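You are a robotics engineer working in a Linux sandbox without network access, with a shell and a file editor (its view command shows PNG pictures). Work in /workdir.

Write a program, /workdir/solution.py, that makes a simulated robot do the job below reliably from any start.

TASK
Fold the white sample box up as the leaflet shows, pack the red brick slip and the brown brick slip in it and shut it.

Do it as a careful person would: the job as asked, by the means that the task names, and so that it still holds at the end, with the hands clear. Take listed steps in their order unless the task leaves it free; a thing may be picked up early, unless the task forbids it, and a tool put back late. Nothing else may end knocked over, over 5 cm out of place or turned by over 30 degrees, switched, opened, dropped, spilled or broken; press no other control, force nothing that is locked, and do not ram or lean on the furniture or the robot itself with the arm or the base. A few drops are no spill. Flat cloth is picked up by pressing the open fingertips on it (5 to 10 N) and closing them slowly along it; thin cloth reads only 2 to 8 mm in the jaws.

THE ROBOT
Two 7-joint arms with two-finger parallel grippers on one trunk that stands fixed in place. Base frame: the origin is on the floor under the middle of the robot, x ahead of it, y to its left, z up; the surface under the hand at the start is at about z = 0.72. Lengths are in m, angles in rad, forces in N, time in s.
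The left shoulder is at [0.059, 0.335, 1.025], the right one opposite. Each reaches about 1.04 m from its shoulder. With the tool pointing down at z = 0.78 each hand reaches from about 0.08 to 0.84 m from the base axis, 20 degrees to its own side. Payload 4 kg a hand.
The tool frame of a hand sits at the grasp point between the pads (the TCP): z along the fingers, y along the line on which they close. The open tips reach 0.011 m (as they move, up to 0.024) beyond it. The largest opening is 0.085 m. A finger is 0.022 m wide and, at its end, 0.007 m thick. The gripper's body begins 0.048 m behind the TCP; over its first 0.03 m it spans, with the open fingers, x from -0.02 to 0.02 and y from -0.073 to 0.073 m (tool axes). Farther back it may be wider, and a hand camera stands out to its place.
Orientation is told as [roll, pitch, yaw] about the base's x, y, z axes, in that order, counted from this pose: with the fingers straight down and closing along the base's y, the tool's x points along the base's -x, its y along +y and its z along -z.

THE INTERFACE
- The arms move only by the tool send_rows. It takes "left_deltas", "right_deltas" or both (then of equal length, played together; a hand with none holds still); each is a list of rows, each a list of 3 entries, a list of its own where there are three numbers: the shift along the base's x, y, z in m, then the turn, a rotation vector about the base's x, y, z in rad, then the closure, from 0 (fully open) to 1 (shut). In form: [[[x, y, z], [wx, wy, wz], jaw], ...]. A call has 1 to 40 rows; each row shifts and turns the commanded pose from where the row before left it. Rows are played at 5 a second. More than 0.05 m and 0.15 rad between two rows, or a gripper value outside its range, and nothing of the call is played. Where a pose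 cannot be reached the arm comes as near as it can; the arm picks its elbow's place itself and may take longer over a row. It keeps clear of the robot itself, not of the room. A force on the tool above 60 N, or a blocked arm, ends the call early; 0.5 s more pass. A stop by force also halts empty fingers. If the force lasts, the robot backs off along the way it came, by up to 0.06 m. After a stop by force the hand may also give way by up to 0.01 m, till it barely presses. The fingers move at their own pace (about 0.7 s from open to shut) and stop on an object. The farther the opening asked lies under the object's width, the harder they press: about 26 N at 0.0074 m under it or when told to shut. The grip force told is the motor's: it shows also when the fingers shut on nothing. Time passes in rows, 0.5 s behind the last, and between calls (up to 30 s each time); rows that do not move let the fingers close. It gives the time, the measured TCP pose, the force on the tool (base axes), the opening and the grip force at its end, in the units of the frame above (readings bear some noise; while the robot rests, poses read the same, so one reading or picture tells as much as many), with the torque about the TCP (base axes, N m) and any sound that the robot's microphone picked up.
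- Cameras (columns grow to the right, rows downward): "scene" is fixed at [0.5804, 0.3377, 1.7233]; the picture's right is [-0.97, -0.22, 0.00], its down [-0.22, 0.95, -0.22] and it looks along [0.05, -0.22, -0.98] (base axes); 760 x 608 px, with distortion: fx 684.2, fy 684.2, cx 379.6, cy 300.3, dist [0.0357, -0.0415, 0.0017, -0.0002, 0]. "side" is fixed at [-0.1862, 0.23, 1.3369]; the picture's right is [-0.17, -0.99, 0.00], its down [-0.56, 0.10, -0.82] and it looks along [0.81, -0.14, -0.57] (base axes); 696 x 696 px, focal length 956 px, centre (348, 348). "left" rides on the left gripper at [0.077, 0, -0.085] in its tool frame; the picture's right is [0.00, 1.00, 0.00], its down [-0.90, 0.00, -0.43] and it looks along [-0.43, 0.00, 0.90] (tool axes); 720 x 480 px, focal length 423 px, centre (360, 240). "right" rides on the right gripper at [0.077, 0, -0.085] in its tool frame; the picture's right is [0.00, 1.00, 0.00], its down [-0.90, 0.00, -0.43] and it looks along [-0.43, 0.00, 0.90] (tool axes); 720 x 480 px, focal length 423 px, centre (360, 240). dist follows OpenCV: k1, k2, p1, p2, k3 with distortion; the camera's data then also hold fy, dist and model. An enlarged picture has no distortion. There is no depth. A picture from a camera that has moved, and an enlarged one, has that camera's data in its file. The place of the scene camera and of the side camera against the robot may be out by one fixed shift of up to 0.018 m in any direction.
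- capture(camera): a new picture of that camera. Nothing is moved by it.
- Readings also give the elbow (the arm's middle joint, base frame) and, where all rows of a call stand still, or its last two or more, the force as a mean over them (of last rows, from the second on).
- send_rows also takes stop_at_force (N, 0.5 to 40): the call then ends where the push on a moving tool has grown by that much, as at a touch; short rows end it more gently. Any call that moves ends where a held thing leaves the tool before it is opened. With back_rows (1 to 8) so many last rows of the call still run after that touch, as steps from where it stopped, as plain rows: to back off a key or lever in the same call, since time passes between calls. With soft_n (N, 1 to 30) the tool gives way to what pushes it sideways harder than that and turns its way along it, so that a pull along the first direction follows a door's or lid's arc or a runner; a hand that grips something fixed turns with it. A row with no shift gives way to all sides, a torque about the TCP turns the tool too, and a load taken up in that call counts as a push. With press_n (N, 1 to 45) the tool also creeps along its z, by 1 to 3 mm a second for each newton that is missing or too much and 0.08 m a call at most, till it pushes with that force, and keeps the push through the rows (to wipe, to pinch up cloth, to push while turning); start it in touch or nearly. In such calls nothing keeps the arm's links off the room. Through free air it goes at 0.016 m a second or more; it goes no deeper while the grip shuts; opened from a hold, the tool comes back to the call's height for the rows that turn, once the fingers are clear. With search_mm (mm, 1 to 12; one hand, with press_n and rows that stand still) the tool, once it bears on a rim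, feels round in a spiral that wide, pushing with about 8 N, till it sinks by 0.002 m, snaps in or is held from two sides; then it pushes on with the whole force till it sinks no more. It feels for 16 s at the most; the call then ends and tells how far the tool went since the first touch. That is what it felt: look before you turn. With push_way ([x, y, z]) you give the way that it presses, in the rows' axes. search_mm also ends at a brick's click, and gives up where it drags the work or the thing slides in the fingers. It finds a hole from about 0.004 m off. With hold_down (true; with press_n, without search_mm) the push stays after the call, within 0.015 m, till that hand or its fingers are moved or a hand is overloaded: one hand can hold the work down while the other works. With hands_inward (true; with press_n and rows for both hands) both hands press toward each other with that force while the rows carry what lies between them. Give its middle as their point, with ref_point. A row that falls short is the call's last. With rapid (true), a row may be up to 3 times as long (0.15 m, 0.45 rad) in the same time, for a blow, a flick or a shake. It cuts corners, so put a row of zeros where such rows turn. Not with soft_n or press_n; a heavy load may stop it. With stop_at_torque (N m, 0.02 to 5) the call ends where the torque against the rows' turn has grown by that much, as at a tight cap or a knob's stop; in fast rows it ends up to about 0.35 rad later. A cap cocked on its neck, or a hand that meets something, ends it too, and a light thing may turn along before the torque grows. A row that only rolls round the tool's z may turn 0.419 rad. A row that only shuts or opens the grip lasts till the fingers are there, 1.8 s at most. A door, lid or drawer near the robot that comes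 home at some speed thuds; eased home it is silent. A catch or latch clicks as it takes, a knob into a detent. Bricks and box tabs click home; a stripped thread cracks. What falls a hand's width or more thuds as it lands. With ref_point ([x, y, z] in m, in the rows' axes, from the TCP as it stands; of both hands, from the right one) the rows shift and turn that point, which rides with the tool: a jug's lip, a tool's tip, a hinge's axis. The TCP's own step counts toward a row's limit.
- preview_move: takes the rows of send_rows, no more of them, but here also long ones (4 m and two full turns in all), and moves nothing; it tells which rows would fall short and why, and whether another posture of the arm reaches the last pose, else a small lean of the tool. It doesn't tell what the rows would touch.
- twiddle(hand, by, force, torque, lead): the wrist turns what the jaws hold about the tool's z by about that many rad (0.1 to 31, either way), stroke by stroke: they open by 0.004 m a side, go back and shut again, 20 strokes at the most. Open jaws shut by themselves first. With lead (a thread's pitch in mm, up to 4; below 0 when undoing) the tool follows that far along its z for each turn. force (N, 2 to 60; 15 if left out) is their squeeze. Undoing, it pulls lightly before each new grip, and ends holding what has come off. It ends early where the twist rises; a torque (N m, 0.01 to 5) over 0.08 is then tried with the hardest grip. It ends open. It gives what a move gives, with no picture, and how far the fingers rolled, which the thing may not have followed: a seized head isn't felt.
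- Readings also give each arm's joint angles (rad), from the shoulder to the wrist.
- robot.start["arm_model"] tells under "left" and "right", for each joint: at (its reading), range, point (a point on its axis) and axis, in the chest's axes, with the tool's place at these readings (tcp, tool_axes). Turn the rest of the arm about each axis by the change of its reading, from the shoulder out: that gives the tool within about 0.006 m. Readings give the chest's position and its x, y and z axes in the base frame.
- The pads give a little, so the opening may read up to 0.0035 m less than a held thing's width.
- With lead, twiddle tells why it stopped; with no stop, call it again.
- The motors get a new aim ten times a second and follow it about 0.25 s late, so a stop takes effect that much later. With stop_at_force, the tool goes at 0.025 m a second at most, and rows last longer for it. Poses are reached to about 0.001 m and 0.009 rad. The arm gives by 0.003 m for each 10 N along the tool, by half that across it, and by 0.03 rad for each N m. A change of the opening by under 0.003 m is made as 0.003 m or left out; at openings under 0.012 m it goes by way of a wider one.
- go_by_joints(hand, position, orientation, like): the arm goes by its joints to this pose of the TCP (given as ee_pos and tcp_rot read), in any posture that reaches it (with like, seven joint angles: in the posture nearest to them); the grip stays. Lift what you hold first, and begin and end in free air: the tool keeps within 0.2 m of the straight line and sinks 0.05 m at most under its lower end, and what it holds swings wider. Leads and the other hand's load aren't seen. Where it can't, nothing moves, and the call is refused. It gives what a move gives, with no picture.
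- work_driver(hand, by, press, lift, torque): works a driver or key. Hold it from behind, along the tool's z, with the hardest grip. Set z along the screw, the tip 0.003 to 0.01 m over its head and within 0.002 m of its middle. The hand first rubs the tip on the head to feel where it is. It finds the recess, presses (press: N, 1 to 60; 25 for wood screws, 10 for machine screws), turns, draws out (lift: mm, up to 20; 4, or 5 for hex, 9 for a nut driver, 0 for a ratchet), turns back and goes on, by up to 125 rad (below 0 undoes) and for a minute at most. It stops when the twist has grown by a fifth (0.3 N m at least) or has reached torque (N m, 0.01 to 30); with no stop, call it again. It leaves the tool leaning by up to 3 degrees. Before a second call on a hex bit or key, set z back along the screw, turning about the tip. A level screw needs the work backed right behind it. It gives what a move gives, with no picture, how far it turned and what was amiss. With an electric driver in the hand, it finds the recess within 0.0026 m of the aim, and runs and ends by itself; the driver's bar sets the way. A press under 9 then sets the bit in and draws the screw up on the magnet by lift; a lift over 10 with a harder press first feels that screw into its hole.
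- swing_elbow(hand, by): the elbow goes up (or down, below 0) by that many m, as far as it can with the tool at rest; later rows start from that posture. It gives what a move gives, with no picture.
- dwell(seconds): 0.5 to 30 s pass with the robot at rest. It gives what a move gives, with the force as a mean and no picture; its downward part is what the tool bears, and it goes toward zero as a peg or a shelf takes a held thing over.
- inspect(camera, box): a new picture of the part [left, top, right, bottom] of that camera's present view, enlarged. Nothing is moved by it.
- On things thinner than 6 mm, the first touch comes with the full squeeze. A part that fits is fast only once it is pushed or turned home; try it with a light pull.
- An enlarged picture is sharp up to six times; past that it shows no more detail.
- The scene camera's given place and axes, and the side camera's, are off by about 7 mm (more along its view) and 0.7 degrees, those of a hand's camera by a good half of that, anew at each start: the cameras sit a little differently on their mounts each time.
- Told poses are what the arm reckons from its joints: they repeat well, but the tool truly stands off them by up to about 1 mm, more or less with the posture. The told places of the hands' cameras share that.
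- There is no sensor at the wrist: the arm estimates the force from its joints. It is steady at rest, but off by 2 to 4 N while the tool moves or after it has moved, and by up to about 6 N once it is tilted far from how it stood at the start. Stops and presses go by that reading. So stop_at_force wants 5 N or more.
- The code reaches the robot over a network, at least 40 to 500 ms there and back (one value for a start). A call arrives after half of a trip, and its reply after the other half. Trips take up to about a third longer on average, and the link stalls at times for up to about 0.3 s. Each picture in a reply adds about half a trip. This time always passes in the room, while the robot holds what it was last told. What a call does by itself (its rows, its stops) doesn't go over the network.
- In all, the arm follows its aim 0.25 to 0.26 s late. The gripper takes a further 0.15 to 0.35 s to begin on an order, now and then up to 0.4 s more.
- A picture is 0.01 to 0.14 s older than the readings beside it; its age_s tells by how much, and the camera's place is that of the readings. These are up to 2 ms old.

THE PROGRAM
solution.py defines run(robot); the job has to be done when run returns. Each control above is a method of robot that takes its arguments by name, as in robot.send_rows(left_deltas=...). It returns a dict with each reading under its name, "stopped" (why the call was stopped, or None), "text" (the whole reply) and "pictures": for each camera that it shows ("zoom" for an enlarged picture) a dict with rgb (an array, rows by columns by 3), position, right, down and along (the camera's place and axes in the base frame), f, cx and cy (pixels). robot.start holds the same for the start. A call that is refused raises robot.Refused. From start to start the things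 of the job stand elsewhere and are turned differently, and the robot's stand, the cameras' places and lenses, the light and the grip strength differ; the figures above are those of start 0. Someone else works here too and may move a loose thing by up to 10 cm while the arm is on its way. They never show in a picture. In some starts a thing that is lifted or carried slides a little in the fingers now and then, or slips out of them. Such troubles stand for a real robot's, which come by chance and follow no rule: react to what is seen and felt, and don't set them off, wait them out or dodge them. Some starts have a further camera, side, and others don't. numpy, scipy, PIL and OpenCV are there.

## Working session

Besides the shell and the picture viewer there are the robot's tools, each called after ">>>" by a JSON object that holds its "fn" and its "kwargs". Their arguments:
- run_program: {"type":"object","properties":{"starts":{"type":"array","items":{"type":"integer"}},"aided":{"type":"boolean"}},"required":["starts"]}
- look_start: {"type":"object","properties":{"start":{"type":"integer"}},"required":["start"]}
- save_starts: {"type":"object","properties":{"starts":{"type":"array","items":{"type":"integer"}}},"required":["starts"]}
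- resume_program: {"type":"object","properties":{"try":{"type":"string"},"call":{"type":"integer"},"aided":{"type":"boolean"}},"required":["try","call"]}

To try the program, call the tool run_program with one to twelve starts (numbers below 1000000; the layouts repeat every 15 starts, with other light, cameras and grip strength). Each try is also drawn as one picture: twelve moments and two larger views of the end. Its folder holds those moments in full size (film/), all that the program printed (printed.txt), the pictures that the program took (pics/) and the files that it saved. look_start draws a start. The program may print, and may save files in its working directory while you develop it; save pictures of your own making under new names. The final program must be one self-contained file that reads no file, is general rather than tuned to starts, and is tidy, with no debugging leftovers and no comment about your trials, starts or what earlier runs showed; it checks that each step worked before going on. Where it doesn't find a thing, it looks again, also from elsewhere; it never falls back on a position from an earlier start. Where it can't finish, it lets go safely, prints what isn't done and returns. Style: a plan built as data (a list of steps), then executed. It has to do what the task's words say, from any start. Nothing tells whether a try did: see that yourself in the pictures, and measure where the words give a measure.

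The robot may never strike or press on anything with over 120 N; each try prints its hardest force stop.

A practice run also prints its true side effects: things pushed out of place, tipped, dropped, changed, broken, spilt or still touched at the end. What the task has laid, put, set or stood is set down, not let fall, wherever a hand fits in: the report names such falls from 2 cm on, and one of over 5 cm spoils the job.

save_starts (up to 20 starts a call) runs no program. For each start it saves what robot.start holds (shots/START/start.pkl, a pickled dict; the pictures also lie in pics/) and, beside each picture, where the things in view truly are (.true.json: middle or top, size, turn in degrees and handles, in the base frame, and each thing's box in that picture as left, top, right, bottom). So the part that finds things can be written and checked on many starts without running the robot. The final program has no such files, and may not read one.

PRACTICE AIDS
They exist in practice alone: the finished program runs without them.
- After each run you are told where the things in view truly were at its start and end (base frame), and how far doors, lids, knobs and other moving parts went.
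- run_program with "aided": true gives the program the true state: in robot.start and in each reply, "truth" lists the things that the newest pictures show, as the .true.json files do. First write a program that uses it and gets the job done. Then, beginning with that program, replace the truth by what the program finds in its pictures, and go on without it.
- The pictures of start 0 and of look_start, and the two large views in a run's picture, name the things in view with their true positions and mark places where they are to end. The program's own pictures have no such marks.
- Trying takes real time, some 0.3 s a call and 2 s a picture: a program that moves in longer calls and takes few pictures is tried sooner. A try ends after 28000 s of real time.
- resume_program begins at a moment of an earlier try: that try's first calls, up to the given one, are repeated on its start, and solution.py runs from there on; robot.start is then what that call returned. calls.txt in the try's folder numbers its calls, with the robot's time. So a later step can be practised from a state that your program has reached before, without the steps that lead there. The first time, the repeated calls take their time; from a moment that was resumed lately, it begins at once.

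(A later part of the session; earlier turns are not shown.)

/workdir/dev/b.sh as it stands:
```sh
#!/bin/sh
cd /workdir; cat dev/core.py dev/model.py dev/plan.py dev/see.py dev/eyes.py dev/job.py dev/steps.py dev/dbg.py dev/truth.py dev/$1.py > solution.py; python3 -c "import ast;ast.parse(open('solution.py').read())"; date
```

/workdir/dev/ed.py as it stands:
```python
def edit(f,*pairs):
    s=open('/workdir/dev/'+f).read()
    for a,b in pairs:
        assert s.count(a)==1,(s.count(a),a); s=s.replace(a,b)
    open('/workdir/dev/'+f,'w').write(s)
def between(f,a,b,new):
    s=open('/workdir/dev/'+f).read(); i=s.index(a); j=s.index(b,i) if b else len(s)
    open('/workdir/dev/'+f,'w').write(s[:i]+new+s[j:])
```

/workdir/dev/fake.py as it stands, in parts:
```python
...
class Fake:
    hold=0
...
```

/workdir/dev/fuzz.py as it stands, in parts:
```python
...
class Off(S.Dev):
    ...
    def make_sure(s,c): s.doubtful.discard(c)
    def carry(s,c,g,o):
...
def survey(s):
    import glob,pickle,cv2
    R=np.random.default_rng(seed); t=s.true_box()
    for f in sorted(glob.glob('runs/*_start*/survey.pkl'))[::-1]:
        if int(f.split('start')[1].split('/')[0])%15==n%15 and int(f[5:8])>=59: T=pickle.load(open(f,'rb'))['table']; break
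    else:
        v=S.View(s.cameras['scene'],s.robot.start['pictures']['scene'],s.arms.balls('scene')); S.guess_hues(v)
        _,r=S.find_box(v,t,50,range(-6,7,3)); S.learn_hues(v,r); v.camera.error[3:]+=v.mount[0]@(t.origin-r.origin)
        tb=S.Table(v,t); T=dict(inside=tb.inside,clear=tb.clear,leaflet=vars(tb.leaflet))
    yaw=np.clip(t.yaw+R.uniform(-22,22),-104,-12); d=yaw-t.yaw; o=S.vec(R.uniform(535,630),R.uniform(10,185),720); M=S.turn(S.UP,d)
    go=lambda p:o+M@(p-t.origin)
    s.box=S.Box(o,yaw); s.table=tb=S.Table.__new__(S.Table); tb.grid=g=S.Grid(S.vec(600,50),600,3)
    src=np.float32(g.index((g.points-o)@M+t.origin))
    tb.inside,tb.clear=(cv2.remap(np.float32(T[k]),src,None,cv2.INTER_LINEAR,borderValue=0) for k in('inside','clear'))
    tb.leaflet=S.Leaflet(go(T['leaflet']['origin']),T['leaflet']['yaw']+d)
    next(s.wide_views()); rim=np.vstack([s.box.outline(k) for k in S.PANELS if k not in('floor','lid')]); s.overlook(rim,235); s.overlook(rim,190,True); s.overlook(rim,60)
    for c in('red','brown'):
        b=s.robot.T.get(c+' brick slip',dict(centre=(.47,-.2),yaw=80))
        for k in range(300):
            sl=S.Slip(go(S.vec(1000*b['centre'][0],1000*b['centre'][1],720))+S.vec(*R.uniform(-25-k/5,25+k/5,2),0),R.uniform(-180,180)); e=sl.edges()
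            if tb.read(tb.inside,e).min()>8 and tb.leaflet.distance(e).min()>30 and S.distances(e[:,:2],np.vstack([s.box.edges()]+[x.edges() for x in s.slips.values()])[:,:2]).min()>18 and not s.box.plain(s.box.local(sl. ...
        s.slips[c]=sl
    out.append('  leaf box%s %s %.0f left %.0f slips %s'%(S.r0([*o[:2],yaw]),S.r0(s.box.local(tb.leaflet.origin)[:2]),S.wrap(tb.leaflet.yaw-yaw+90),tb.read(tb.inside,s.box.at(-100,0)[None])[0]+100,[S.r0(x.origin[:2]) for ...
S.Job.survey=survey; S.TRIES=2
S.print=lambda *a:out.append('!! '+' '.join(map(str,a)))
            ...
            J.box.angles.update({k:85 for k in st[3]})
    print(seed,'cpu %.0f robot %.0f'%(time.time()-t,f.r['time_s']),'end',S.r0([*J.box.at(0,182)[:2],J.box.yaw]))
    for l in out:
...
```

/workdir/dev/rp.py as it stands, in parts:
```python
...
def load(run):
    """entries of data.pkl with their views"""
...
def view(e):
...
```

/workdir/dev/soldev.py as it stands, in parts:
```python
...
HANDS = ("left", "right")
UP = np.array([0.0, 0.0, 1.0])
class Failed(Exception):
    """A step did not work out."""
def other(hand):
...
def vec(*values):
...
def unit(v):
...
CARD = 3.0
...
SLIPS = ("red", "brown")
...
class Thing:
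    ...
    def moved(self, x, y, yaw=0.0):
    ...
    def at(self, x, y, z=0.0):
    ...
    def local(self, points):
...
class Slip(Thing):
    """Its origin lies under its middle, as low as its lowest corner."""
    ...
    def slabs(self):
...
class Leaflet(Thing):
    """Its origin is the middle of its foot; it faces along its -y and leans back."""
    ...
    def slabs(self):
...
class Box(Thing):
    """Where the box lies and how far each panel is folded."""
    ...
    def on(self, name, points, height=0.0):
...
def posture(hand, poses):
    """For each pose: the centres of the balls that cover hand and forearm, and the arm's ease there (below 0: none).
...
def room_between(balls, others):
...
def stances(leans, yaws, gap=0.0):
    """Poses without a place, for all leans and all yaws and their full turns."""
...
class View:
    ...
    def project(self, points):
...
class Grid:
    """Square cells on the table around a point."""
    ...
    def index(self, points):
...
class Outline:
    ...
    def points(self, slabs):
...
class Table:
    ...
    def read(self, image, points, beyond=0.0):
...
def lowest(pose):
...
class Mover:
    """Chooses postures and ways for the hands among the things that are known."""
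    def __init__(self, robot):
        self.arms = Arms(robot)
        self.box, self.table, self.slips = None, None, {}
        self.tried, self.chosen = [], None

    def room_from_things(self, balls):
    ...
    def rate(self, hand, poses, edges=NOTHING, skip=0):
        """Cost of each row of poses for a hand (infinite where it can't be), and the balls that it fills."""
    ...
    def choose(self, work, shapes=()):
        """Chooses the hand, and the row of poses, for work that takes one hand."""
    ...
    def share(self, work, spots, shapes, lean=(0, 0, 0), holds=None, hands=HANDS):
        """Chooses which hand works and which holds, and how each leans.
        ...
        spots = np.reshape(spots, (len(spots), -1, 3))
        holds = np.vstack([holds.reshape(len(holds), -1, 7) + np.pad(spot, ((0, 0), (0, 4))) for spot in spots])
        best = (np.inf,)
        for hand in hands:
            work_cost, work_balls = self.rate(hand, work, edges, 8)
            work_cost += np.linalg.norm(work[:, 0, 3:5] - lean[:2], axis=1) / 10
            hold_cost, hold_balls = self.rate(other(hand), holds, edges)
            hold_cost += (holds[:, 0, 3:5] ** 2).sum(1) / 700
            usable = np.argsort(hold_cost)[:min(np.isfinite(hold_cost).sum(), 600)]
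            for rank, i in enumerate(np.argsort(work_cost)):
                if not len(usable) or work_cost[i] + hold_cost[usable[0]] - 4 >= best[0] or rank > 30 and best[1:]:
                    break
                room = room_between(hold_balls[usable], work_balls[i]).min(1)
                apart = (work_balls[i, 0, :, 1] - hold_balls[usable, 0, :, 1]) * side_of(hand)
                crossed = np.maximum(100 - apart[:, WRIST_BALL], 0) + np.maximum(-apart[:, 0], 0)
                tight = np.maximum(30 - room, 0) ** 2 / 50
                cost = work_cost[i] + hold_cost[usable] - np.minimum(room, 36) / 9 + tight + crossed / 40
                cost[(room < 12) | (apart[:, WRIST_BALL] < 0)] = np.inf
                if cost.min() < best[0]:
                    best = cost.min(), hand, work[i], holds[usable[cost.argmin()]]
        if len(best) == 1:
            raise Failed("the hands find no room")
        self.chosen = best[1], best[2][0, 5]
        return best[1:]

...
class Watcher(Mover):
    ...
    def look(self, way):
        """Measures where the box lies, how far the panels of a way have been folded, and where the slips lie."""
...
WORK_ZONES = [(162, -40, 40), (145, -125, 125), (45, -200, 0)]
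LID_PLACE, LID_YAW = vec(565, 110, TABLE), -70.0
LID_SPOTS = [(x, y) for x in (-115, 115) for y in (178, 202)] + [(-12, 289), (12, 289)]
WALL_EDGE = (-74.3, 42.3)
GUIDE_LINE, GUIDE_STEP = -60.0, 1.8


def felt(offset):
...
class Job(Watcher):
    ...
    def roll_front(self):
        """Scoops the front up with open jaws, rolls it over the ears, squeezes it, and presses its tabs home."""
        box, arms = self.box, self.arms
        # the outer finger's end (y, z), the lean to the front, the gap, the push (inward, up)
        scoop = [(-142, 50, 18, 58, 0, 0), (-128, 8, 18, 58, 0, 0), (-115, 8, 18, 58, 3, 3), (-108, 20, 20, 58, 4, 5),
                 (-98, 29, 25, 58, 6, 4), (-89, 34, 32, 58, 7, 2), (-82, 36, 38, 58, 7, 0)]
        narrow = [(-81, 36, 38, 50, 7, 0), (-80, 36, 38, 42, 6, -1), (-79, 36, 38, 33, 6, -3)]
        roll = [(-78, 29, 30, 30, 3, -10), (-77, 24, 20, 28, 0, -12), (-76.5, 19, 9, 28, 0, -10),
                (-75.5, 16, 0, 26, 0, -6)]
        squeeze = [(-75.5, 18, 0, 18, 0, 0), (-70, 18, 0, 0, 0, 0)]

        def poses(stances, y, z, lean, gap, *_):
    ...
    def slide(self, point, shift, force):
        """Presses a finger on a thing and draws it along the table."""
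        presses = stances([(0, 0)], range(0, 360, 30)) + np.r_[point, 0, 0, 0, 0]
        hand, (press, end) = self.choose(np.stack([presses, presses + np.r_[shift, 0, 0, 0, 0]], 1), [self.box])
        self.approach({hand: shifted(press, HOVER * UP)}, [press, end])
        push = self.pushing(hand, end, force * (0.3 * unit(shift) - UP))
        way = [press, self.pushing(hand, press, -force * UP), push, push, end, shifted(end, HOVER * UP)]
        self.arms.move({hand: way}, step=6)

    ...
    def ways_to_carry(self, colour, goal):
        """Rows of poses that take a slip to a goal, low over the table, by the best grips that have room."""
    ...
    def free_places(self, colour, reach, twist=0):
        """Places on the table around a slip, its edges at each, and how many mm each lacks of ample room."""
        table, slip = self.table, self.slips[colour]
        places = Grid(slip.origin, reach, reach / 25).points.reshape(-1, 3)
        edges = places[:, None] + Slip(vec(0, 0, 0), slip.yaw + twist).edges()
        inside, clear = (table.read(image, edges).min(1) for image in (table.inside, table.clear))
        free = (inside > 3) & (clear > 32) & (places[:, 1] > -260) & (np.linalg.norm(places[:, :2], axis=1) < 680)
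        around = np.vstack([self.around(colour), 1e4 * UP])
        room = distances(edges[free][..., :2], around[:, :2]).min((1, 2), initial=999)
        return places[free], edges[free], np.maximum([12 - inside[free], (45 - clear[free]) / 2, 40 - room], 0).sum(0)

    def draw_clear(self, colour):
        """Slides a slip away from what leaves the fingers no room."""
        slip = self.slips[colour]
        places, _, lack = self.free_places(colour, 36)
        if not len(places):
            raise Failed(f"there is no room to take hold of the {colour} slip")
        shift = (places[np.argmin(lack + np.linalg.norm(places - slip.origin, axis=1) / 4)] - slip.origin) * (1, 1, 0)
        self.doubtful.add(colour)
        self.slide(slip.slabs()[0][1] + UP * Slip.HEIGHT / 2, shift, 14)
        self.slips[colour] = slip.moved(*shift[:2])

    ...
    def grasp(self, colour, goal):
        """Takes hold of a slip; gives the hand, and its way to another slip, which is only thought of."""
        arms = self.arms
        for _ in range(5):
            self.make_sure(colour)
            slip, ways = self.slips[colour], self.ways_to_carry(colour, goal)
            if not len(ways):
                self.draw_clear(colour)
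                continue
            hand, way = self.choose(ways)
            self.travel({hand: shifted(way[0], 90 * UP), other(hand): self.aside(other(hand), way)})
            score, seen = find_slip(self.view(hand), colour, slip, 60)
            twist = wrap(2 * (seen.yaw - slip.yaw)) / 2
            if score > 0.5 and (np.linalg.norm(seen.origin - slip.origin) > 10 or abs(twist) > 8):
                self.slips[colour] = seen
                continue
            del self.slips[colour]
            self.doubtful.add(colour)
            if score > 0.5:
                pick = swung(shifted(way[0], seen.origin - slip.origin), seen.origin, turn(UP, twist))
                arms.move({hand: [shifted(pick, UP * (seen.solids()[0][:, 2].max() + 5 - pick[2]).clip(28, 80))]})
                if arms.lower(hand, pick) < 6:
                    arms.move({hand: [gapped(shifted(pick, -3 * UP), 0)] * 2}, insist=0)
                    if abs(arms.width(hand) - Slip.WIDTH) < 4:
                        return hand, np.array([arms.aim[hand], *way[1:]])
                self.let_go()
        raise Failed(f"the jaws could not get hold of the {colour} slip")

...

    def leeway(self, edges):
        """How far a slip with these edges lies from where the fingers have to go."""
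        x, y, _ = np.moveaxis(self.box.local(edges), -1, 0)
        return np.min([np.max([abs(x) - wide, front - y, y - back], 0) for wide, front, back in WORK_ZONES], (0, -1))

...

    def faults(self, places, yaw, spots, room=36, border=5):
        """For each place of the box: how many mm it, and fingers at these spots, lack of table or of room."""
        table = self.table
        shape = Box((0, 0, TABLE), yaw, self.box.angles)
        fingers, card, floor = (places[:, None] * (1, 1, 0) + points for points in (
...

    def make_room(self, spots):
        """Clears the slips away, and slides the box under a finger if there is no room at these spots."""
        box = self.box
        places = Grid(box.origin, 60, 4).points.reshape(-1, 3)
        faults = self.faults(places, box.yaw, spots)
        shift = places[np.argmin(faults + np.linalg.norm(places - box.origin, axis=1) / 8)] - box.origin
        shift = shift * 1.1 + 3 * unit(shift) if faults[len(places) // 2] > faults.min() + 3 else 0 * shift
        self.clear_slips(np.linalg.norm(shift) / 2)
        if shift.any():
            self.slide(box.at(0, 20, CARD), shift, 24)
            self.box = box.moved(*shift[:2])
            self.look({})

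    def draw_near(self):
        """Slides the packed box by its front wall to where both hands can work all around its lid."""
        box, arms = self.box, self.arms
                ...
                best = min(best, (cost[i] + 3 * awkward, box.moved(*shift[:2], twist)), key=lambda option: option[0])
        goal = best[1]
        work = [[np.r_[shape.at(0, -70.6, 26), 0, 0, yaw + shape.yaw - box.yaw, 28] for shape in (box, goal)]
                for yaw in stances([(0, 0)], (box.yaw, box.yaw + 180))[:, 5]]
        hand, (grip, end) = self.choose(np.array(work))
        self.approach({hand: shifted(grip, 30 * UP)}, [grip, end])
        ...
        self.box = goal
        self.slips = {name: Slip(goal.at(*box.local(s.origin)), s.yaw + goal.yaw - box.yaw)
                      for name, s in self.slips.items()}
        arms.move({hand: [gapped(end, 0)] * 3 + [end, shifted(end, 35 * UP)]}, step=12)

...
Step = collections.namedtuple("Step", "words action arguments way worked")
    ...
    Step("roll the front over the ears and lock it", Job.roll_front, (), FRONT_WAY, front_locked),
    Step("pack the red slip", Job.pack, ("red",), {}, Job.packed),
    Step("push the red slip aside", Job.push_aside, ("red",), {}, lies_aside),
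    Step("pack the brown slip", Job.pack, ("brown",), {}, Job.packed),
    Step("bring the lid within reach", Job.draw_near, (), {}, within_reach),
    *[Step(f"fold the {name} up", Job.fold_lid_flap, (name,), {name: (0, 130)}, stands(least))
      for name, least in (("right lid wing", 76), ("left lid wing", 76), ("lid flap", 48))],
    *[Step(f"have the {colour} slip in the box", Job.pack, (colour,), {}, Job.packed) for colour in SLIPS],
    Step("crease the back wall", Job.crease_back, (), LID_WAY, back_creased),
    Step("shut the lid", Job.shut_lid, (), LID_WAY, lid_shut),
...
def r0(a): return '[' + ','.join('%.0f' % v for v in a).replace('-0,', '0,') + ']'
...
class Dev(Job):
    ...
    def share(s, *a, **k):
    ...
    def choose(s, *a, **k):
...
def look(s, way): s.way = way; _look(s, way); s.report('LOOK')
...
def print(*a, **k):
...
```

```bash
cd /workdir; cat > /tmp/sh.py <<'E'
import sys,pickle; sys.path.insert(0,'dev'); sys.path.insert(0,'.')
import soldev as S, numpy as np
from fake import Fake
for n in (12,98,59,63,105,82,7):
    box,table,aim,work,spots,shapes,k=pickle.load(open('v/share_%d.pkl'%n,'rb'))
    M=S.Mover(Fake(0)); M.box,M.table=box,table; M.arms.aim=aim
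    print(n,S.r0([*box.origin[:2],box.yaw]),'work at',S.r0(work[0,0,:3]),S.r0(work[0,-1,:3]))
    for dx in (0,-20,-40):
        row=''
        for dy in (40,20,0,-20,-40):
            sh=S.vec(dx,dy,0)
            try: h,w,hold=M.share(work+np.r_[sh,0,0,0,0],[s+sh for s in spots],[s.moved(dx,dy) for s in shapes],**k); row+=' %s%3.0f'%(h[0],S.room_between(S.posture(h,w)[0],S.posture(S.other(h),hold)[0]).min())
            except S.Failed: row+='   - '
        print('  ',dx,row)
    for h in S.HANDS:
        b,e=S.posture(h,work); print('   ',h,'best ease %.0f'%e.min(1).max(),'best room %.0f'%M.room_from_things(b).min(1).max(),'finite',np.isfinite(M.rate(h,work)[0]).sum())
E
OMP_NUM_THREADS=1 python3 /tmp/sh.py
```

```text
12 [631,37,-53] work at [754,-19,731] [708,22,731]
   0  l 29 l 21   -    -    - 
   -20  l 26 l 21 l 29 r 18 r 35
   -40  l 40 l 37 r 23 r 28 r 28
    left best ease -4 best room 92 finite 0
    right best ease -13 best room 92 finite 0
98 [616,23,-48] work at [743,-22,731] [693,15,731]
   0  l 20 l 31   -  r 15 r 26
   -20  l 28 l 28 r 32 r 26 r 28
   -40  l 29 r 26 r 28 r 28 r 28
    left best ease -1 best room 97 finite 0
    right best ease -4 best room 97 finite 0
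59 [624,20,-48] work at [751,-25,731] [702,12,731]
   0  l 21   -    -    -  r 28
   -20  l 29 l 29 r 15 r 27 r 27
   -40  l 29 r 27 r 28 r 28 r 28
    left best ease -5 best room 187 finite 0
    right best ease -7 best room 187 finite 0
63 [629,44,-57] work at [747,-20,731] [705,24,731]
   0  l 26 l 26   -    -    - 
   -20  l 37 l 37 l 26 r 20 r 38
   -40  l 38 l 37 r 28 r 28 r 31
    left best ease -0 best room 57 finite 0
    right best ease -13 best room 57 finite 0
105 [629,27,-27] work at [764,32,731] [705,47,731]
   0  l 31 l 33   -    -    - 
   -20  l 31 l 43 l 36 l 31 r 27
   -40  l 35 l 36 l 35 l 35 l 35
    left best ease -4 best room 112 finite 0
    right best ease -13 best room 112 finite 0
82 [616,48,-12] work at [753,19,722] [680,35,731]
   0  r 32   -    -  r 32 r 39
   -20  r 32 r 37 r 35 r 39 r 33
   -40  r 40 r 37 r 37 r 35 r 27
    left best ease -19 best room 51 finite 0
    right best ease 7 best room 51 finite 0
7 [620,146,-12] work at [757,115,722] [684,132,731]
   0    -    -    -    -    - 
   -20  l 38 l 38   -  r 36 r 36
   -40  l 29 l 29 r 32 l 29 l 29
    left best ease -12 best room 51 finite 0
    right best ease -12 best room 51 finite 0
```

```bash
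cd /workdir; python3 - <<'E'
import sys; sys.path.insert(0,'dev')
from ed import *
edit('eyes.py',("self.tried, self.chosen = [], None","self.tried, self.chosen, self.cramped = [], None, False"),
("""        if len(best) == 1:
            raise Failed("the hands find no room")""","""        self.cramped = len(best) == 1
        if self.cramped:
            raise Failed("the hands find no room")"""))
between('job.py','    def leeway(self, edges):','    def faults(self','''    def leeway(self, edges, shift):
        """How far a slip with these edges lies from where the fingers have to go, before and after a shift."""
        x, y, _ = np.moveaxis(self.box.local(np.concatenate([edges, edges - shift], -2)), -1, 0)
        return np.min([np.max([abs(x) - wide, front - y, y - back], 0) for wide, front, back in WORK_ZONES], (0, -1))

    def clear_slips(self, shift):
        """Sets slips that are in the way down on the nearest free part of the table."""
        for colour in SLIPS:
            self.make_sure(colour)
            slip, options = self.slips[colour], []
            for twist in range(-90, 90, 15) if self.leeway(slip.edges(), shift) < 0 else ():
                places, edges, lack = self.free_places(colour, 300, twist)
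                leeway = self.leeway(edges, shift)
                effort = np.linalg.norm(places - slip.origin, axis=1) + abs(twist) / 3
                cost = effort + 14 * (lack + np.maximum(30 - leeway, 0))
                fitting = np.flatnonzero((leeway > 5) & (lack < 28))
                options += [(cost[i], places[i], slip.yaw + twist) for i in fitting]
            if options:
                goal = Slip(*min(options, key=lambda option: option[0])[1:])
                self.carry(colour, goal, 66)
                self.slips[colour] = goal

''')
between('job.py','    def make_room(self, spots):','    def draw_near','''    def make_room(self, spots):
        """Clears the slips away; slides the box if there is no room at these spots, or if it lay too far to work on."""
        box = self.box
        places, wanted = Grid(box.origin, 60, 4).points.reshape(-1, 3), box.origin - vec(36, 0, 0) * self.cramped
        faults = self.faults(places, box.yaw, spots)
        shift = places[np.argmin(faults + np.linalg.norm(places - wanted, axis=1) / 8)] - box.origin
        shift = (shift * 1.1 + 3 * unit(shift)) * (self.cramped or faults[len(places) // 2] > faults.min() + 3)
        self.clear_slips(shift)
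        if shift.any():
            self.slide(box.at(0, 20, CARD), shift, 24)
            self.box, self.cramped = box.moved(*shift[:2]), False
            self.look({})
            self.clear_slips(0 * shift)

''')
edit('job.py',('''presses its tabs home."""
        box, arms''','''presses its tabs home."""
        self.make_room([(0, -140)])
        box, arms'''))
E
dev/b.sh e2; cp solution.py dev/soldev.py; export OMP_NUM_THREADS=1; python3 dev/fuzz.py "[12,98,59,63,105,82,7]" | cut -c1-160; python3 dev/fuzz.py "[89]" v | grep -A8 -B3 'pack the brown' | head -40 | cut -c1-160;  python3 dev/fuzz.py "[3]" v | grep -A8 -B3 'crease the back' | head -30| cut -c1-160
```

```text
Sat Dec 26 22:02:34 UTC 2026
12 cpu 10 robot 417 end [594,28,-48]
  leaf box[625,43,-53] [264,-102] 11 left 134 slips ['[391,-102]', '[473,-204]']
!! fold the right back ear in: the hands find no room
98 cpu 9 robot 441 end [616,46,-28]
  leaf box[616,23,-48] [209,183] 9 left 151 slips ['[485,-158]', '[621,-267]']
!! fold the right back ear in: the hands find no room
59 cpu 10 robot 447 end [627,51,-43]
  leaf box[613,30,-48] [339,87] 3 left 129 slips ['[435,-138]', '[728,-164]']
!! fold the right back ear in: the hands find no room
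63 cpu 10 robot 466 end [606,62,-42]
  leaf box[629,44,-57] [164,148] 14 left 159 slips ['[428,-55]', '[618,-165]']
!! fold the right back ear in: the hands find no room
105 cpu 9 robot 406 end [568,62,-42]
  leaf box[629,27,-27] [244,56] -17 left 201 slips ['[374,-97]', '[579,-241]']
!! fold the right back ear in: the hands find no room
82 cpu 9 robot 424 end [563,113,-37]
  leaf box[616,48,-12] [228,37] -27 left 226 slips ['[421,-92]', '[564,-196]']
!! fold the right side up: the hands find no room
7 cpu 8 robot 422 end [578,180,-37]
  leaf box[620,146,-12] [228,37] -27 left 226 slips ['[424,7]', '[559,-83]']
!! fold the right side up: the hands find no room
  choose grasp left [411,-11,724,0,0,-36] [603,153,723,0,0,41]
== push the red slip aside (call 89)
  choose push_aside left [648,102,730,0,0,41] [645,106,730,0,0,41]
== pack the brown slip (call 93)
!! pack the brown slip: no hand can get there
== pack the brown slip (call 95)
!! pack the brown slip: no hand can get there
!! not done pack the brown slip
== bring the lid within reach (call 97)
  choose draw_near right [566,80,746,0,0,-49] [445,-78,746,0,0,-39]
== fold the right lid wing up (call 102)
  share right [126,190,2] [-16,-22,-39] hold [-25,190,5] [-6,10,60] room 22
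== fold the left lid wing up (call 111)
  share left [-126,190,2] [9,12,141] hold [25,170,8] [0,-22,-60] room 38
== fold the lid flap up (call 120)
  share left [0,300,2] [1,1,51] hold [0,135,5] [-6,-10,-60] room 36
  share left [0,300,2] [1,0,27] hold [0,135,5] [-10,-6,-90] room 37
== have the red slip in the box (call 143)
== have the brown slip in the box (call 144)
== crease the back wall (call 145)
!! crease the back wall: the hands find no room
== crease the back wall (call 147)
  share left [0,251,9] [-6,6,-63] hold [30,-7,28] [0,-22,-60] room 21
== shut the lid (call 155)
  share left [30,258,16] [1,0,27] hold [-45,-72,45] [-29,-5,205] room 36
```

```bash
cd /workdir; python3 - <<'E'
import json,glob,numpy as np
for n in range(15):
    T={}
    for f in glob.glob('shots/%d/pics/*.true.json'%n):
        t=json.load(open(f)); T.update({x['name']:x for x in (t if isinstance(t,list) else t['things'])})
    print(n,*['%s %s %d'%(k.split()[0],np.round(1000*np.array(T[k]['centre'][:2])).astype(int),T[k]['yaw']) for k in('white sample box','red brick slip','brown brick slip','leaflet') if k in T])
E
cat > /tmp/rc.py <<'E'
import sys,pickle; sys.path.insert(0,'dev'); sys.path.insert(0,'.')
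import soldev as S, numpy as np
from fake import Fake
J=S.Job(Fake(0)); J.box=S.Box((590,100,720),-55,{k:90 for k in S.PANELS if 'lid' not in k and k!='back wall'})
# share of slip yaws for which a carry into the box is found
for y in (0,-60,-120,-180,-240,-300):
    row=''
    for x in range(240,840,50):
        ok=0
        for yaw in range(0,180,20):
            J.slips={'brown':S.Slip((x,y,720),yaw)}
            try:
                w=J.ways_to_carry('brown',S.Slip(J.box.at(30,5,3),J.box.yaw+90)); J.choose(w); ok+=1
            except Exception: pass
        row+=' %d'%ok
    print('%5d'%y,row)
print(list(range(240,840,50)))
E
OMP_NUM_THREADS=1 python3 /tmp/rc.py
```

```text
0 white [588 101] -33 red [321  10] -124 brown [ 490 -160] 125 leaflet [879 -50] -144
1 white [573  22] -76 red [345  44] -159 brown [336 -87] -149 leaflet [ 708 -273] -174
2 white [596 158] -73 red [381 -23] 143 brown [522 -74] 40 leaflet [ 806 -144] -134
3 white [565  70] -60 red [367 -10] -78 brown [ 520 -137] 169 leaflet [843 -62] -135
4 white [550  57] -53 red [370 -39] 128 brown [ 505 -145] -18
5 white [547 174] -63 red [359  36] 14 brown [580 -96] -95
6 white [594  32] -42 red [327  13] 174 brown [ 497 -154] -8 leaflet [847 -81] -138
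7 white [568 129] -18 red [374  18] 18 brown [ 508 -111] 176
8 white [598 118] -68 red [431   7] -78 brown [ 524 -139] -172
9 white [610  88] -47 red [414 -13] -154 brown [ 532 -107] 170
10 white [546  98] -67 red [396 -67] 7 brown [ 563 -154] 163
11 white [591 161] -72 red [413  35] -106 brown [ 522 -185] -135
12 white [619 152] -42 red [398 -61] 126 brown [ 542 -137] -84 leaflet [ 824 -151] -122
13 white [587  51] -97 red [362  84] -149 brown [ 397 -133] -75 leaflet [ 730 -286] -164
14 white [623 170] -52 red [441  29] -149 brown [747 -57] 30
    0  9 9 9 9 9 9 9 9 8 8 9 7
  -60  9 9 9 9 9 9 9 9 9 9 9 6
 -120  9 9 9 9 9 9 9 9 9 9 9 6
 -180  9 9 9 9 9 9 9 9 9 9 9 7
 -240  9 9 9 9 9 9 9 9 9 9 9 8
 -300  9 9 9 9 9 9 9 9 9 9 9 7
[240, 290, 340, 390, 440, 490, 540, 590, 640, 690, 740, 790]
```

```bash
cd /workdir; python3 - <<'E'
import sys; sys.path.insert(0,'dev')
from ed import *
edit('eyes.py',("np.isfinite(hold_cost).sum(), 600)]","np.isfinite(hold_cost).sum(), 3000 if self.cramped else 600)]"))
edit('job.py',("""        presses = stances([(0, 0)], range(0, 360, 30)) + np.r_[point, 0, 0, 0, 0]
""","""        presses = stances([(0, 0), (-15, 0), (-28, 0)], range(0, 360, 30))
        presses[:, :3] = [point + lowest(press) * UP for press in presses]
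"""),
('''        """Slides a slip away from what leaves the fingers no room."""
        slip = self.slips[colour]
        places, _, lack = self.free_places(colour, 36)
''','''        """Slides a slip away from what leaves the fingers no room, and into easy reach."""
        slip = self.slips[colour]
        places, _, lack = self.free_places(colour, max(36, np.linalg.norm(slip.origin[:2]) - EASY_REACH + 30))
'''),
("(np.linalg.norm(places[:, :2], axis=1) < 680)","(np.hypot(*places.T[:2]) < EASY_REACH)"),
("GUIDE_LINE, GUIDE_STEP = -60.0, 1.8\n","GUIDE_LINE, GUIDE_STEP = -60.0, 1.8\nEASY_REACH = 680.0\n"),
("""            if not len(ways):
                self.draw_clear""","""            if not len(ways) or not np.isfinite([self.rate(hand, ways)[0] for hand in HANDS]).any():
                self.draw_clear"""))
s=open('dev/fuzz.py').read()
s=s.replace("""    print(seed,'cpu""","""    bad=[l for l in out if l.startswith(('!!','  travel'))]
    if not bad and not V: print(seed,end=' ',flush=True); continue
    print('\\n',seed,'cpu""").replace("S.TRIES=2","S.TRIES=3")
open('dev/fuzz.py','w').write(s)
E
dev/b.sh e2; cp solution.py dev/soldev.py; export OMP_NUM_THREADS=1; python3 dev/fuzz.py "[89]" v | grep -A4 'pack the brown' | head -40 | cut -c1-160
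nohup python3 dev/fuzz.py "range(124,424,2)" > v/fz0.txt 2>&1 &
nohup python3 dev/fuzz.py "range(125,424,2)" > v/fz1.txt 2>&1 &
sleep 1; echo started
```

```text
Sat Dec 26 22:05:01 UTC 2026
== pack the brown slip (call 93)
  choose slide right [759,-73,743,-15,0,-60] [673,-73,743,-15,0,-60]
  choose grasp right [673,-73,725,-2,8,-73] [643,108,725,-6,-5,41]
== bring the lid within reach (call 104)
  choose draw_near right [566,80,746,0,0,131] [445,-78,746,0,0,141]
started
```

```bash
sleep 575; cd /workdir; cat v/fz0.txt v/fz1.txt | cut -c1-200 | grep -v cpu | tail -60
```

```text
124 
  leaf box[624,22,-64] [180,90] -4 left 250 slips ['[393,84]', '[455,-135]']
  travel room 4 approach; at end: between 95 things [313,82] ease [22,30]
!! fold the right back ear in: the hands find no room
128 130 132 134 136 138 140 142 144 146 148 150 152 154 156 158 160 162 164 166 168 170 172 174 176 178 180 182 
  leaf box[590,164,-74] [155,195] 4 left 153 slips ['[363,124]', '[486,-29]']
  travel room 9 approach; at end: between 11 things [90,189] ease [-4,28]
186 188 190 
  leaf box[593,12,-35] [264,-102] 11 left 134 slips ['[414,-201]', '[536,-260]']
  travel failed 99 {'left': '[-23,73,210,0,0,120,0]', 'right': '[-27,-235,210,0,0,-60,0]'} {'left': '[-34,-276,94,0,0,21,66]', 'right': '[80,-304,290,0,0,-60,0]'}
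!! pack the red slip: the hands find no free way

  leaf box[617,56,-36] [339,87] 3 left 129 slips ['[480,-132]', '[789,-138]']
!! fold the right back ear in: the hands find no room
196 198 200 202 204 206 208 210 212 214 216 218 220 222 224 226 228 230 232 234 236 238 240 242 244 246 125 127 129 
  leaf box[592,103,-66] [173,201] 14 left 172 slips ['[412,-63]', '[582,-245]']
  travel room 9 approach; at end: between 29 things [94,245] ease [-12,22]
133 135 137 139 
  leaf box[630,10,-32] [180,90] -4 left 250 slips ['[355,-55]', '[541,-180]']
!! fold the right back ear in: the hands find no room
143 145 147 149 151 153 
  leaf box[614,73,-71] [168,176] 34 left 174 slips ['[415,-49]', '[593,-180]']
  travel room 7 approach; at end: between 70 things [115,265] ease [-13,0]
157 159 161 163 165 167 169 171 173 175 177 179 181 183 185 187 189 191 193 195 197 199 201 203 205 207 
  leaf box[590,130,-61] [339,87] 3 left 129 slips ['[363,3]', '[688,-104]']
  travel room 8 approach; at end: between 32 things [208,288] ease [-12,24]
211 213 215 
  leaf box[604,138,-12] [228,37] -27 left 226 slips ['[430,-1]', '[578,-96]']
!! fold the right side up: the hands find no room
219 221 223 225 227 
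  leaf box[622,11,-36] [155,195] 4 left 153 slips ['[487,-140]', '[651,-197]']
!! fold the right back ear in: the hands find no room
231 233 235 237 239 241 243 245 247 
```

```bash
cd /workdir; ls v | tr '\n' ' ' | cut -c1-1500; ls runs | head -12 | tr '\n' ' '; find runs -name '*zoom*.png' | head
```

```text
a.png b.png fz0.txt fz1.txt o1.txt o2.txt off_a.txt off_b.txt s1.png s11.png share_1.pkl share_105.pkl share_11.pkl share_12.pkl share_126.pkl share_141.pkl share_194.pkl share_217.pkl share_229.pkl share_249.pkl share_3.pkl share_59.pkl share_63.pkl share_7.pkl share_82.pkl share_98.pkl sheet_scene.png sheet_side.png 
002_start0 003_start0 004_start0 005_start0 006_start0 007_start0 008_start0 009_start0 010_start0 011_start0 012_start0 013_start0 runs/015_start0/pics/055_zoom.png
runs/023_start0/pics/021_zoom.png
runs/023_start0/pics/023_zoom.png
runs/023_start0/pics/090_zoom.png
runs/023_start0/pics/018_zoom.png
runs/023_start0/pics/061_zoom.png
runs/023_start0/pics/045_zoom.png
runs/023_start0/pics/068_zoom.png
runs/023_start0/pics/084_zoom.png
runs/023_start0/pics/016_zoom.png
```

```bash
cd /workdir; cat > /tmp/lf.py <<'E'
import sys; sys.path.insert(0,'/workdir/dev')
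from rp import *
import glob
ims=[]
for run in ('080_start601','080_start673'):
    d=load(run); sv=pickle.load(open(glob.glob('/workdir/runs/'+run)[0]+'/survey.pkl','rb')); L=S.Leaflet(sv['table']['leaflet']['origin'],sv['table']['leaflet']['yaw'])
    R,o,_,_=L.slabs()[0]
    u,v=np.meshgrid(np.arange(-215,215,.45),np.arange(298,-5,-.45)); P=np.stack([u,v],-1)@R[:,:2].T+o
    e=[e for e in d if e['cam']=='scene'][0]; e=dict(e,errors=sv['errors']); V=view(e)
    ims.append(cv2.remap(cv2.imread(e['file']),np.float32(V.project(P)),None,cv2.INTER_CUBIC))
cv2.imwrite('/workdir/v/a.png',np.hstack(ims))
E
OMP_NUM_THREADS=1 python3 /tmp/lf.py
```

```text
(no output)
```

View /workdir/v/a.png

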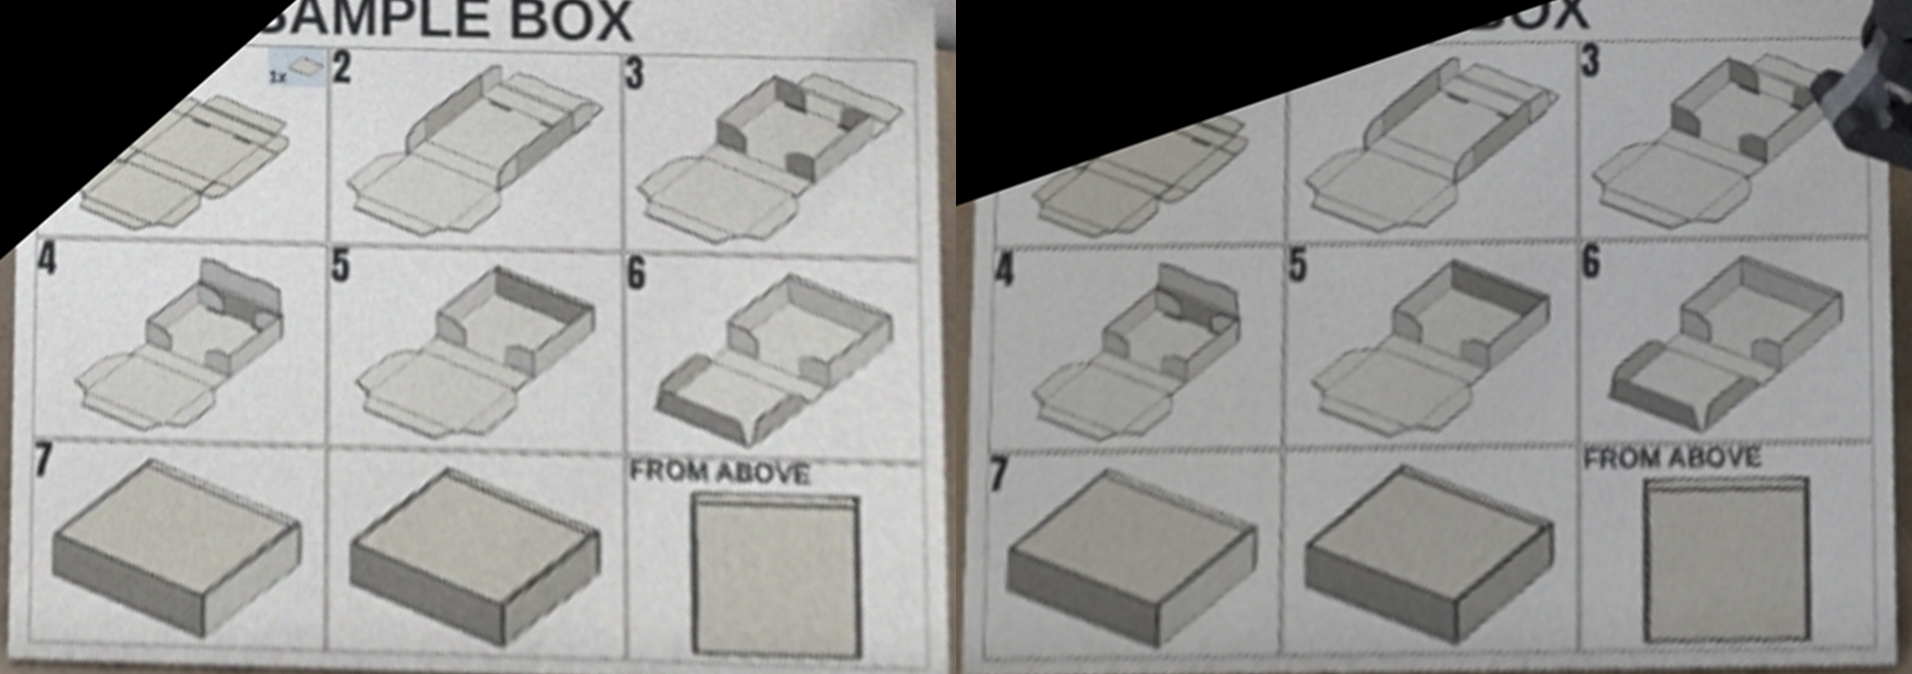

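```bash
cd /workdir; sleep 420; pgrep -af fuzz; cat v/fz0.txt v/fz1.txt | grep -c 'not done'; cat v/fz0.txt v/fz1.txt | grep -B8 'not done' | cut -c1-200; cat v/fz0.txt v/fz1.txt | grep '!!' | sort | uniq -c
```

```text
0
      1 !! crease the back wall: the hands find no room
      5 !! fold the right back ear in: the hands find no room
      4 !! fold the right side up: the hands find no room
      1 !! pack the red slip: the hands find no free way
      1 !! roll the front over the ears and lock it: the hands find no room
```

```bash
cd /workdir; pkill -f fuzz.py; for f in core model plan see eyes job steps; do cp dev/$f.py dev/${f}_084.bak; done
python3 - <<'E'
import sys; sys.path.insert(0,'dev')
from ed import *
between('job.py','    def leeway(self, edges, shift):','    def faults(self','''    def clear_slips(self, zones, boxes):
        """Sets slips that lie in these zones of any of these boxes down on the nearest free part of the table."""

        def leeway(edges):
            x, y, _ = np.moveaxis(np.concatenate([box.local(edges) for box in boxes], -2), -1, 0)
            return np.min([np.max([abs(x) - wide, front - y, y - back], 0) for wide, front, back in zones], (0, -1))

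        for colour in SLIPS:
            self.make_sure(colour)
            slip, options = self.slips[colour], []
            for twist in range(-90, 90, 15) if leeway(slip.edges()) < 0 else ():
                places, edges, lack = self.free_places(colour, 300, twist)
                effort = np.linalg.norm(places - slip.origin, axis=1) + abs(twist) / 3
                cost = effort + 14 * (lack + np.maximum(30 - leeway(edges), 0))
                fitting = np.flatnonzero((leeway(edges) > 5) & (lack < 28))
                options += [(cost[i], places[i], slip.yaw + twist) for i in fitting]
            if options:
                goal = Slip(*min(options, key=lambda option: option[0])[1:])
                self.carry(colour, goal, 66)
                self.slips[colour] = goal
            self.stat = getattr(self, 'stat', []) + [(zones is LID_ZONES, colour, bool(options), round(float(leeway(self.slips[colour].edges()))))]

''')
edit('job.py',("self.clear_slips(shift)\n","self.clear_slips(WORK_ZONES, [box, box.moved(*shift[:2])])\n"),
("self.clear_slips(0 * shift)","self.clear_slips(WORK_ZONES, [self.box])"),
("LID_PLACE, LID_YAW =","LID_ZONES = [(100, -92, 120), (150, 165, 215), (112, 120, 285), (30, 200, 320)]\nLID_PLACE, LID_YAW ="),
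("""        goal = best[1]
""","""        goal = best[1]
        self.clear_slips(LID_ZONES, [box.moved(*(goal.origin - box.origin)[:2] * part, (goal.yaw - box.yaw) * part)
                                     for part in (0.25, 0.5, 0.75, 1)])
"""),
("""        self.slips = {name: Slip(goal.at(*box.local(s.origin)), s.yaw + goal.yaw - box.yaw)
                      for name, s in self.slips.items()}
""",""))
s=open('dev/steps.py').read()
a=s.index('    Step("pack the red slip"'); b=s.index('    Step("bring the lid'); pack=s[a:b]; s=s[:a]+s[b:]
c=s.index('    *[Step(f"have the'); d=s.index('    Step("crease the back'); s=s[:c]+pack+s[d:]
open('dev/steps.py','w').write(s)
s=open('dev/fuzz.py').read()
s=s.replace("    bad=[l for","    print(seed,'moves',sum(m for l,c,m,v in J.stat if not l),[(c[0],'M' if m else '-',v) for l,c,m,v in J.stat if l],'STUCK' if any(v<0 for l,c,m,v in J.stat if l) else '',end=' ')\n    bad=[l for").replace("print(seed,end=' ',flush=True)","print(flush=True)")
s=s.replace("yaw=np.clip(t.yaw+R.uniform(-22,22),-104,-12); d=yaw-t.yaw; o=S.vec(R.uniform(535,630),R.uniform(10,185),720);","yaw=np.clip(t.yaw+R.uniform(-22,22),-104,-12) if seed>=15 else t.yaw; d=yaw-t.yaw; o=S.vec(R.uniform(535,630),R.uniform(10,185),720) if seed>=15 else t.origin;")
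open('dev/fuzzb.py','w').write(s)
E
dev/b.sh e2; cp solution.py dev/soldev.py; export OMP_NUM_THREADS=1; (python3 dev/fuzzb.py "range(0,60,2)" > v/fz0.txt 2>&1 &) ; python3 dev/fuzzb.py "range(1,60,2)" > v/fz1.txt 2>&1; sleep 15; cat v/fz0.txt v/fz1.txt | grep -v cpu | cut -c1-150
```

```text
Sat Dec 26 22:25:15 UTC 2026
0 moves 0 [('r', 'M', 21), ('b', '-', 9)]  
2 moves 0 [('r', 'M', 106), ('b', '-', 15)]  
4 moves 1 [('r', 'M', 106), ('b', 'M', 22)]  
6 moves 0 [('r', 'M', 31), ('b', 'M', 34)]  
8 moves 1 [('r', 'M', 82), ('b', 'M', 20)]  
  leaf box[598,118,-68] [209,183] 9 left 151 slips ['[415,-9]', '[520,-151]']
  travel room 6 approach; at end: between 20 things [116,254] ease [-13,24]
10 moves 0 [('r', 'M', 34), ('b', '-', 58)]  
12 moves 0 [('r', 'M', 34), ('b', 'M', 31)]  
14 moves 1 [('r', 'M', 31), ('b', '-', 73)]  
16 moves 1 [('r', 'M', 30), ('b', 'M', 33)]  
18 moves 2 [('r', 'M', 26), ('b', '-', 29)]  
20 moves 1 [('r', 'M', 33), ('b', '-', 48)]  
22 moves 1 [('r', 'M', 31), ('b', '-', 58)]  
24 moves 1 [('r', 'M', 91), ('b', '-', 13)]  
  leaf box[573,111,-54] [155,109] 15 left 274 slips ['[371,12]', '[449,-74]']
!! crease the back wall: the hands find no room
26 moves 0 [('r', 'M', 31), ('b', '-', 77)]  
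28 moves 1 [('r', 'M', 30), ('b', '-', 90)]  
30 moves 0 [('r', 'M', 26), ('b', '-', 53)]  
  leaf box[576,26,-45] [244,56] -17 left 201 slips ['[301,5]', '[419,-229]']
  travel failed 99 {'left': '[-108,79,210,0,0,0,0]', 'right': '[168,56,210,0,0,30,0]'} {'left': '[210,-108,94,0,0,-36,66]', 'right': '[298,-77,290,0,0
!! pack the brown slip: the hands find no free way
32 moves 0 [('r', 'M', 106), ('b', '-', 49)]  
34 moves 1 [('r', 'M', 105), ('b', '-', 1)]  
36 moves 1 [('r', 'M', 33), ('b', '-', 18)]  
38 moves 1 [('r', 'M', 24), ('b', 'M', 32)]  
40 moves 0 [('r', 'M', 42), ('b', '-', 84)]  
42 moves 0 [('r', 'M', 28), ('b', 'M', 33)]  
44 moves 1 [('r', 'M', 31), ('b', '-', 35)]  
46 moves 0 [('r', '-', 4), ('b', 'M', 32)]  
48 moves 1 [('r', 'M', 49), ('b', 'M', 31)]  
  leaf box[592,100,-65] [164,148] 14 left 159 slips ['[373,17]', '[541,-112]']
  travel room 9 approach; at end: between 31 things [75,227] ease [-12,22]
50 moves 0 [('r', 'M', 34), ('b', '-', 68)]  
52 moves 0 [('r', 'M', 30), ('b', '-', 9)]  
54 moves 0 [('r', 'M', 103), ('b', '-', 22)]  
56 moves 0 [('r', 'M', 30), ('b', '-', 67)]  
58 moves 1 [('r', 'M', 37), ('b', '-', 82)]  
1 moves 0 [('r', 'M', 26), ('b', 'M', 31)]  
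3 moves 0 [('r', 'M', 134), ('b', 'M', 30)]  
5 moves 0 [('r', 'M', 35), ('b', '-', 90)]  
7 moves 1 [('r', 'M', 73), ('b', '-', 35)]  
9 moves 0 [('r', 'M', 99), ('b', '-', 25)]  
11 moves 1 [('r', 'M', 30), ('b', '-', 37)]  
13 moves 1 [('r', 'M', 33), ('b', '-', 56)]  
15 moves 0 [('r', 'M', 8), ('b', '-', 16)]  
17 moves 0 [('r', 'M', 32), ('b', '-', 31)]  
19 moves 1 [('r', '-', 33), ('b', 'M', 34)]  
21 moves 1 [('r', 'M', 35), ('b', '-', 14)]  
23 moves 1 [('r', 'M', 27), ('b', 'M', 31)]  
25 moves 0 [('r', 'M', 31), ('b', '-', 79)]  
27 moves 0 [('r', 'M', 31), ('b', '-', 9)]  
  leaf box[565,31,-33] [264,-102] 11 left 134 slips ['[397,-192]', '[525,-253]']
  travel room 4 approach; at end: between 481 things [675,212] ease [24,40]
  travel room 10 grasp; at end: between 10 things [152,64] ease [31,18]
29 moves 1 [('r', 'M', 30), ('b', '-', 69)]  
31 moves 0 [('r', 'M', 33), ('b', 'M', 100)]  
  leaf box[541,128,-58] [227,67] -7 left 139 slips ['[295,63]', '[339,-44]']
  travel room 3 approach; at end: between 373 things [701,179] ease [24,42]
  travel failed 99 {'left': '[-107,81,210,0,0,0,0]', 'right': '[74,-101,210,0,0,-30,0]'} {'left': '[244,-168,94,0,0,-6,66]', 'right': '[334,-102,290,0
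!! pack the brown slip: the hands find no free way
33 moves 1 [('r', 'M', 31), ('b', 'M', 32)]  
35 moves 1 [('r', 'M', 33), ('b', '-', 39)]  
37 moves 1 [('r', 'M', 31), ('b', '-', 31)]  
39 moves 0 [('r', 'M', 103), ('b', '-', 27)]  
41 moves 1 [('r', 'M', 30), ('b', '-', 96)]  
43 moves 1 [('r', 'M', 36), ('b', '-', 76)]  
45 moves 0 [('r', 'M', 106), ('b', '-', 29)]  
47 moves 0 [('r', 'M', 100), ('b', '-', 12)]  
49 moves 2 [('r', '-', 7), ('b', 'M', 34)]  
51 moves 1 [('r', 'M', 35), ('b', '-', 34)]  
53 moves 1 [('r', 'M', 77), ('b', '-', 5)]  
  leaf box[603,68,-90] [209,183] 9 left 151 slips ['[385,1]', '[460,-129]']
  travel failed 99 {'left': '[-97,250,210,0,0,0,0]', 'right': '[95,50,210,0,0,-60,0]'} {'left': '[224,-79,94,0,0,-67,66]', 'right': '[304,-10,290,0,0,
!! pack the red slip: the hands find no free way
55 moves 0 [('r', 'M', 33), ('b', '-', 96)]  
57 moves 0 [('r', 'M', 31), ('b', '-', 4)]  
59 moves 1 [('r', 'M', 32), ('b', '-', 40)]  
  leaf box[613,30,-48] [339,87] 3 left 129 slips ['[435,-138]', '[728,-164]']
!! fold the right back ear in: the hands find no room
```

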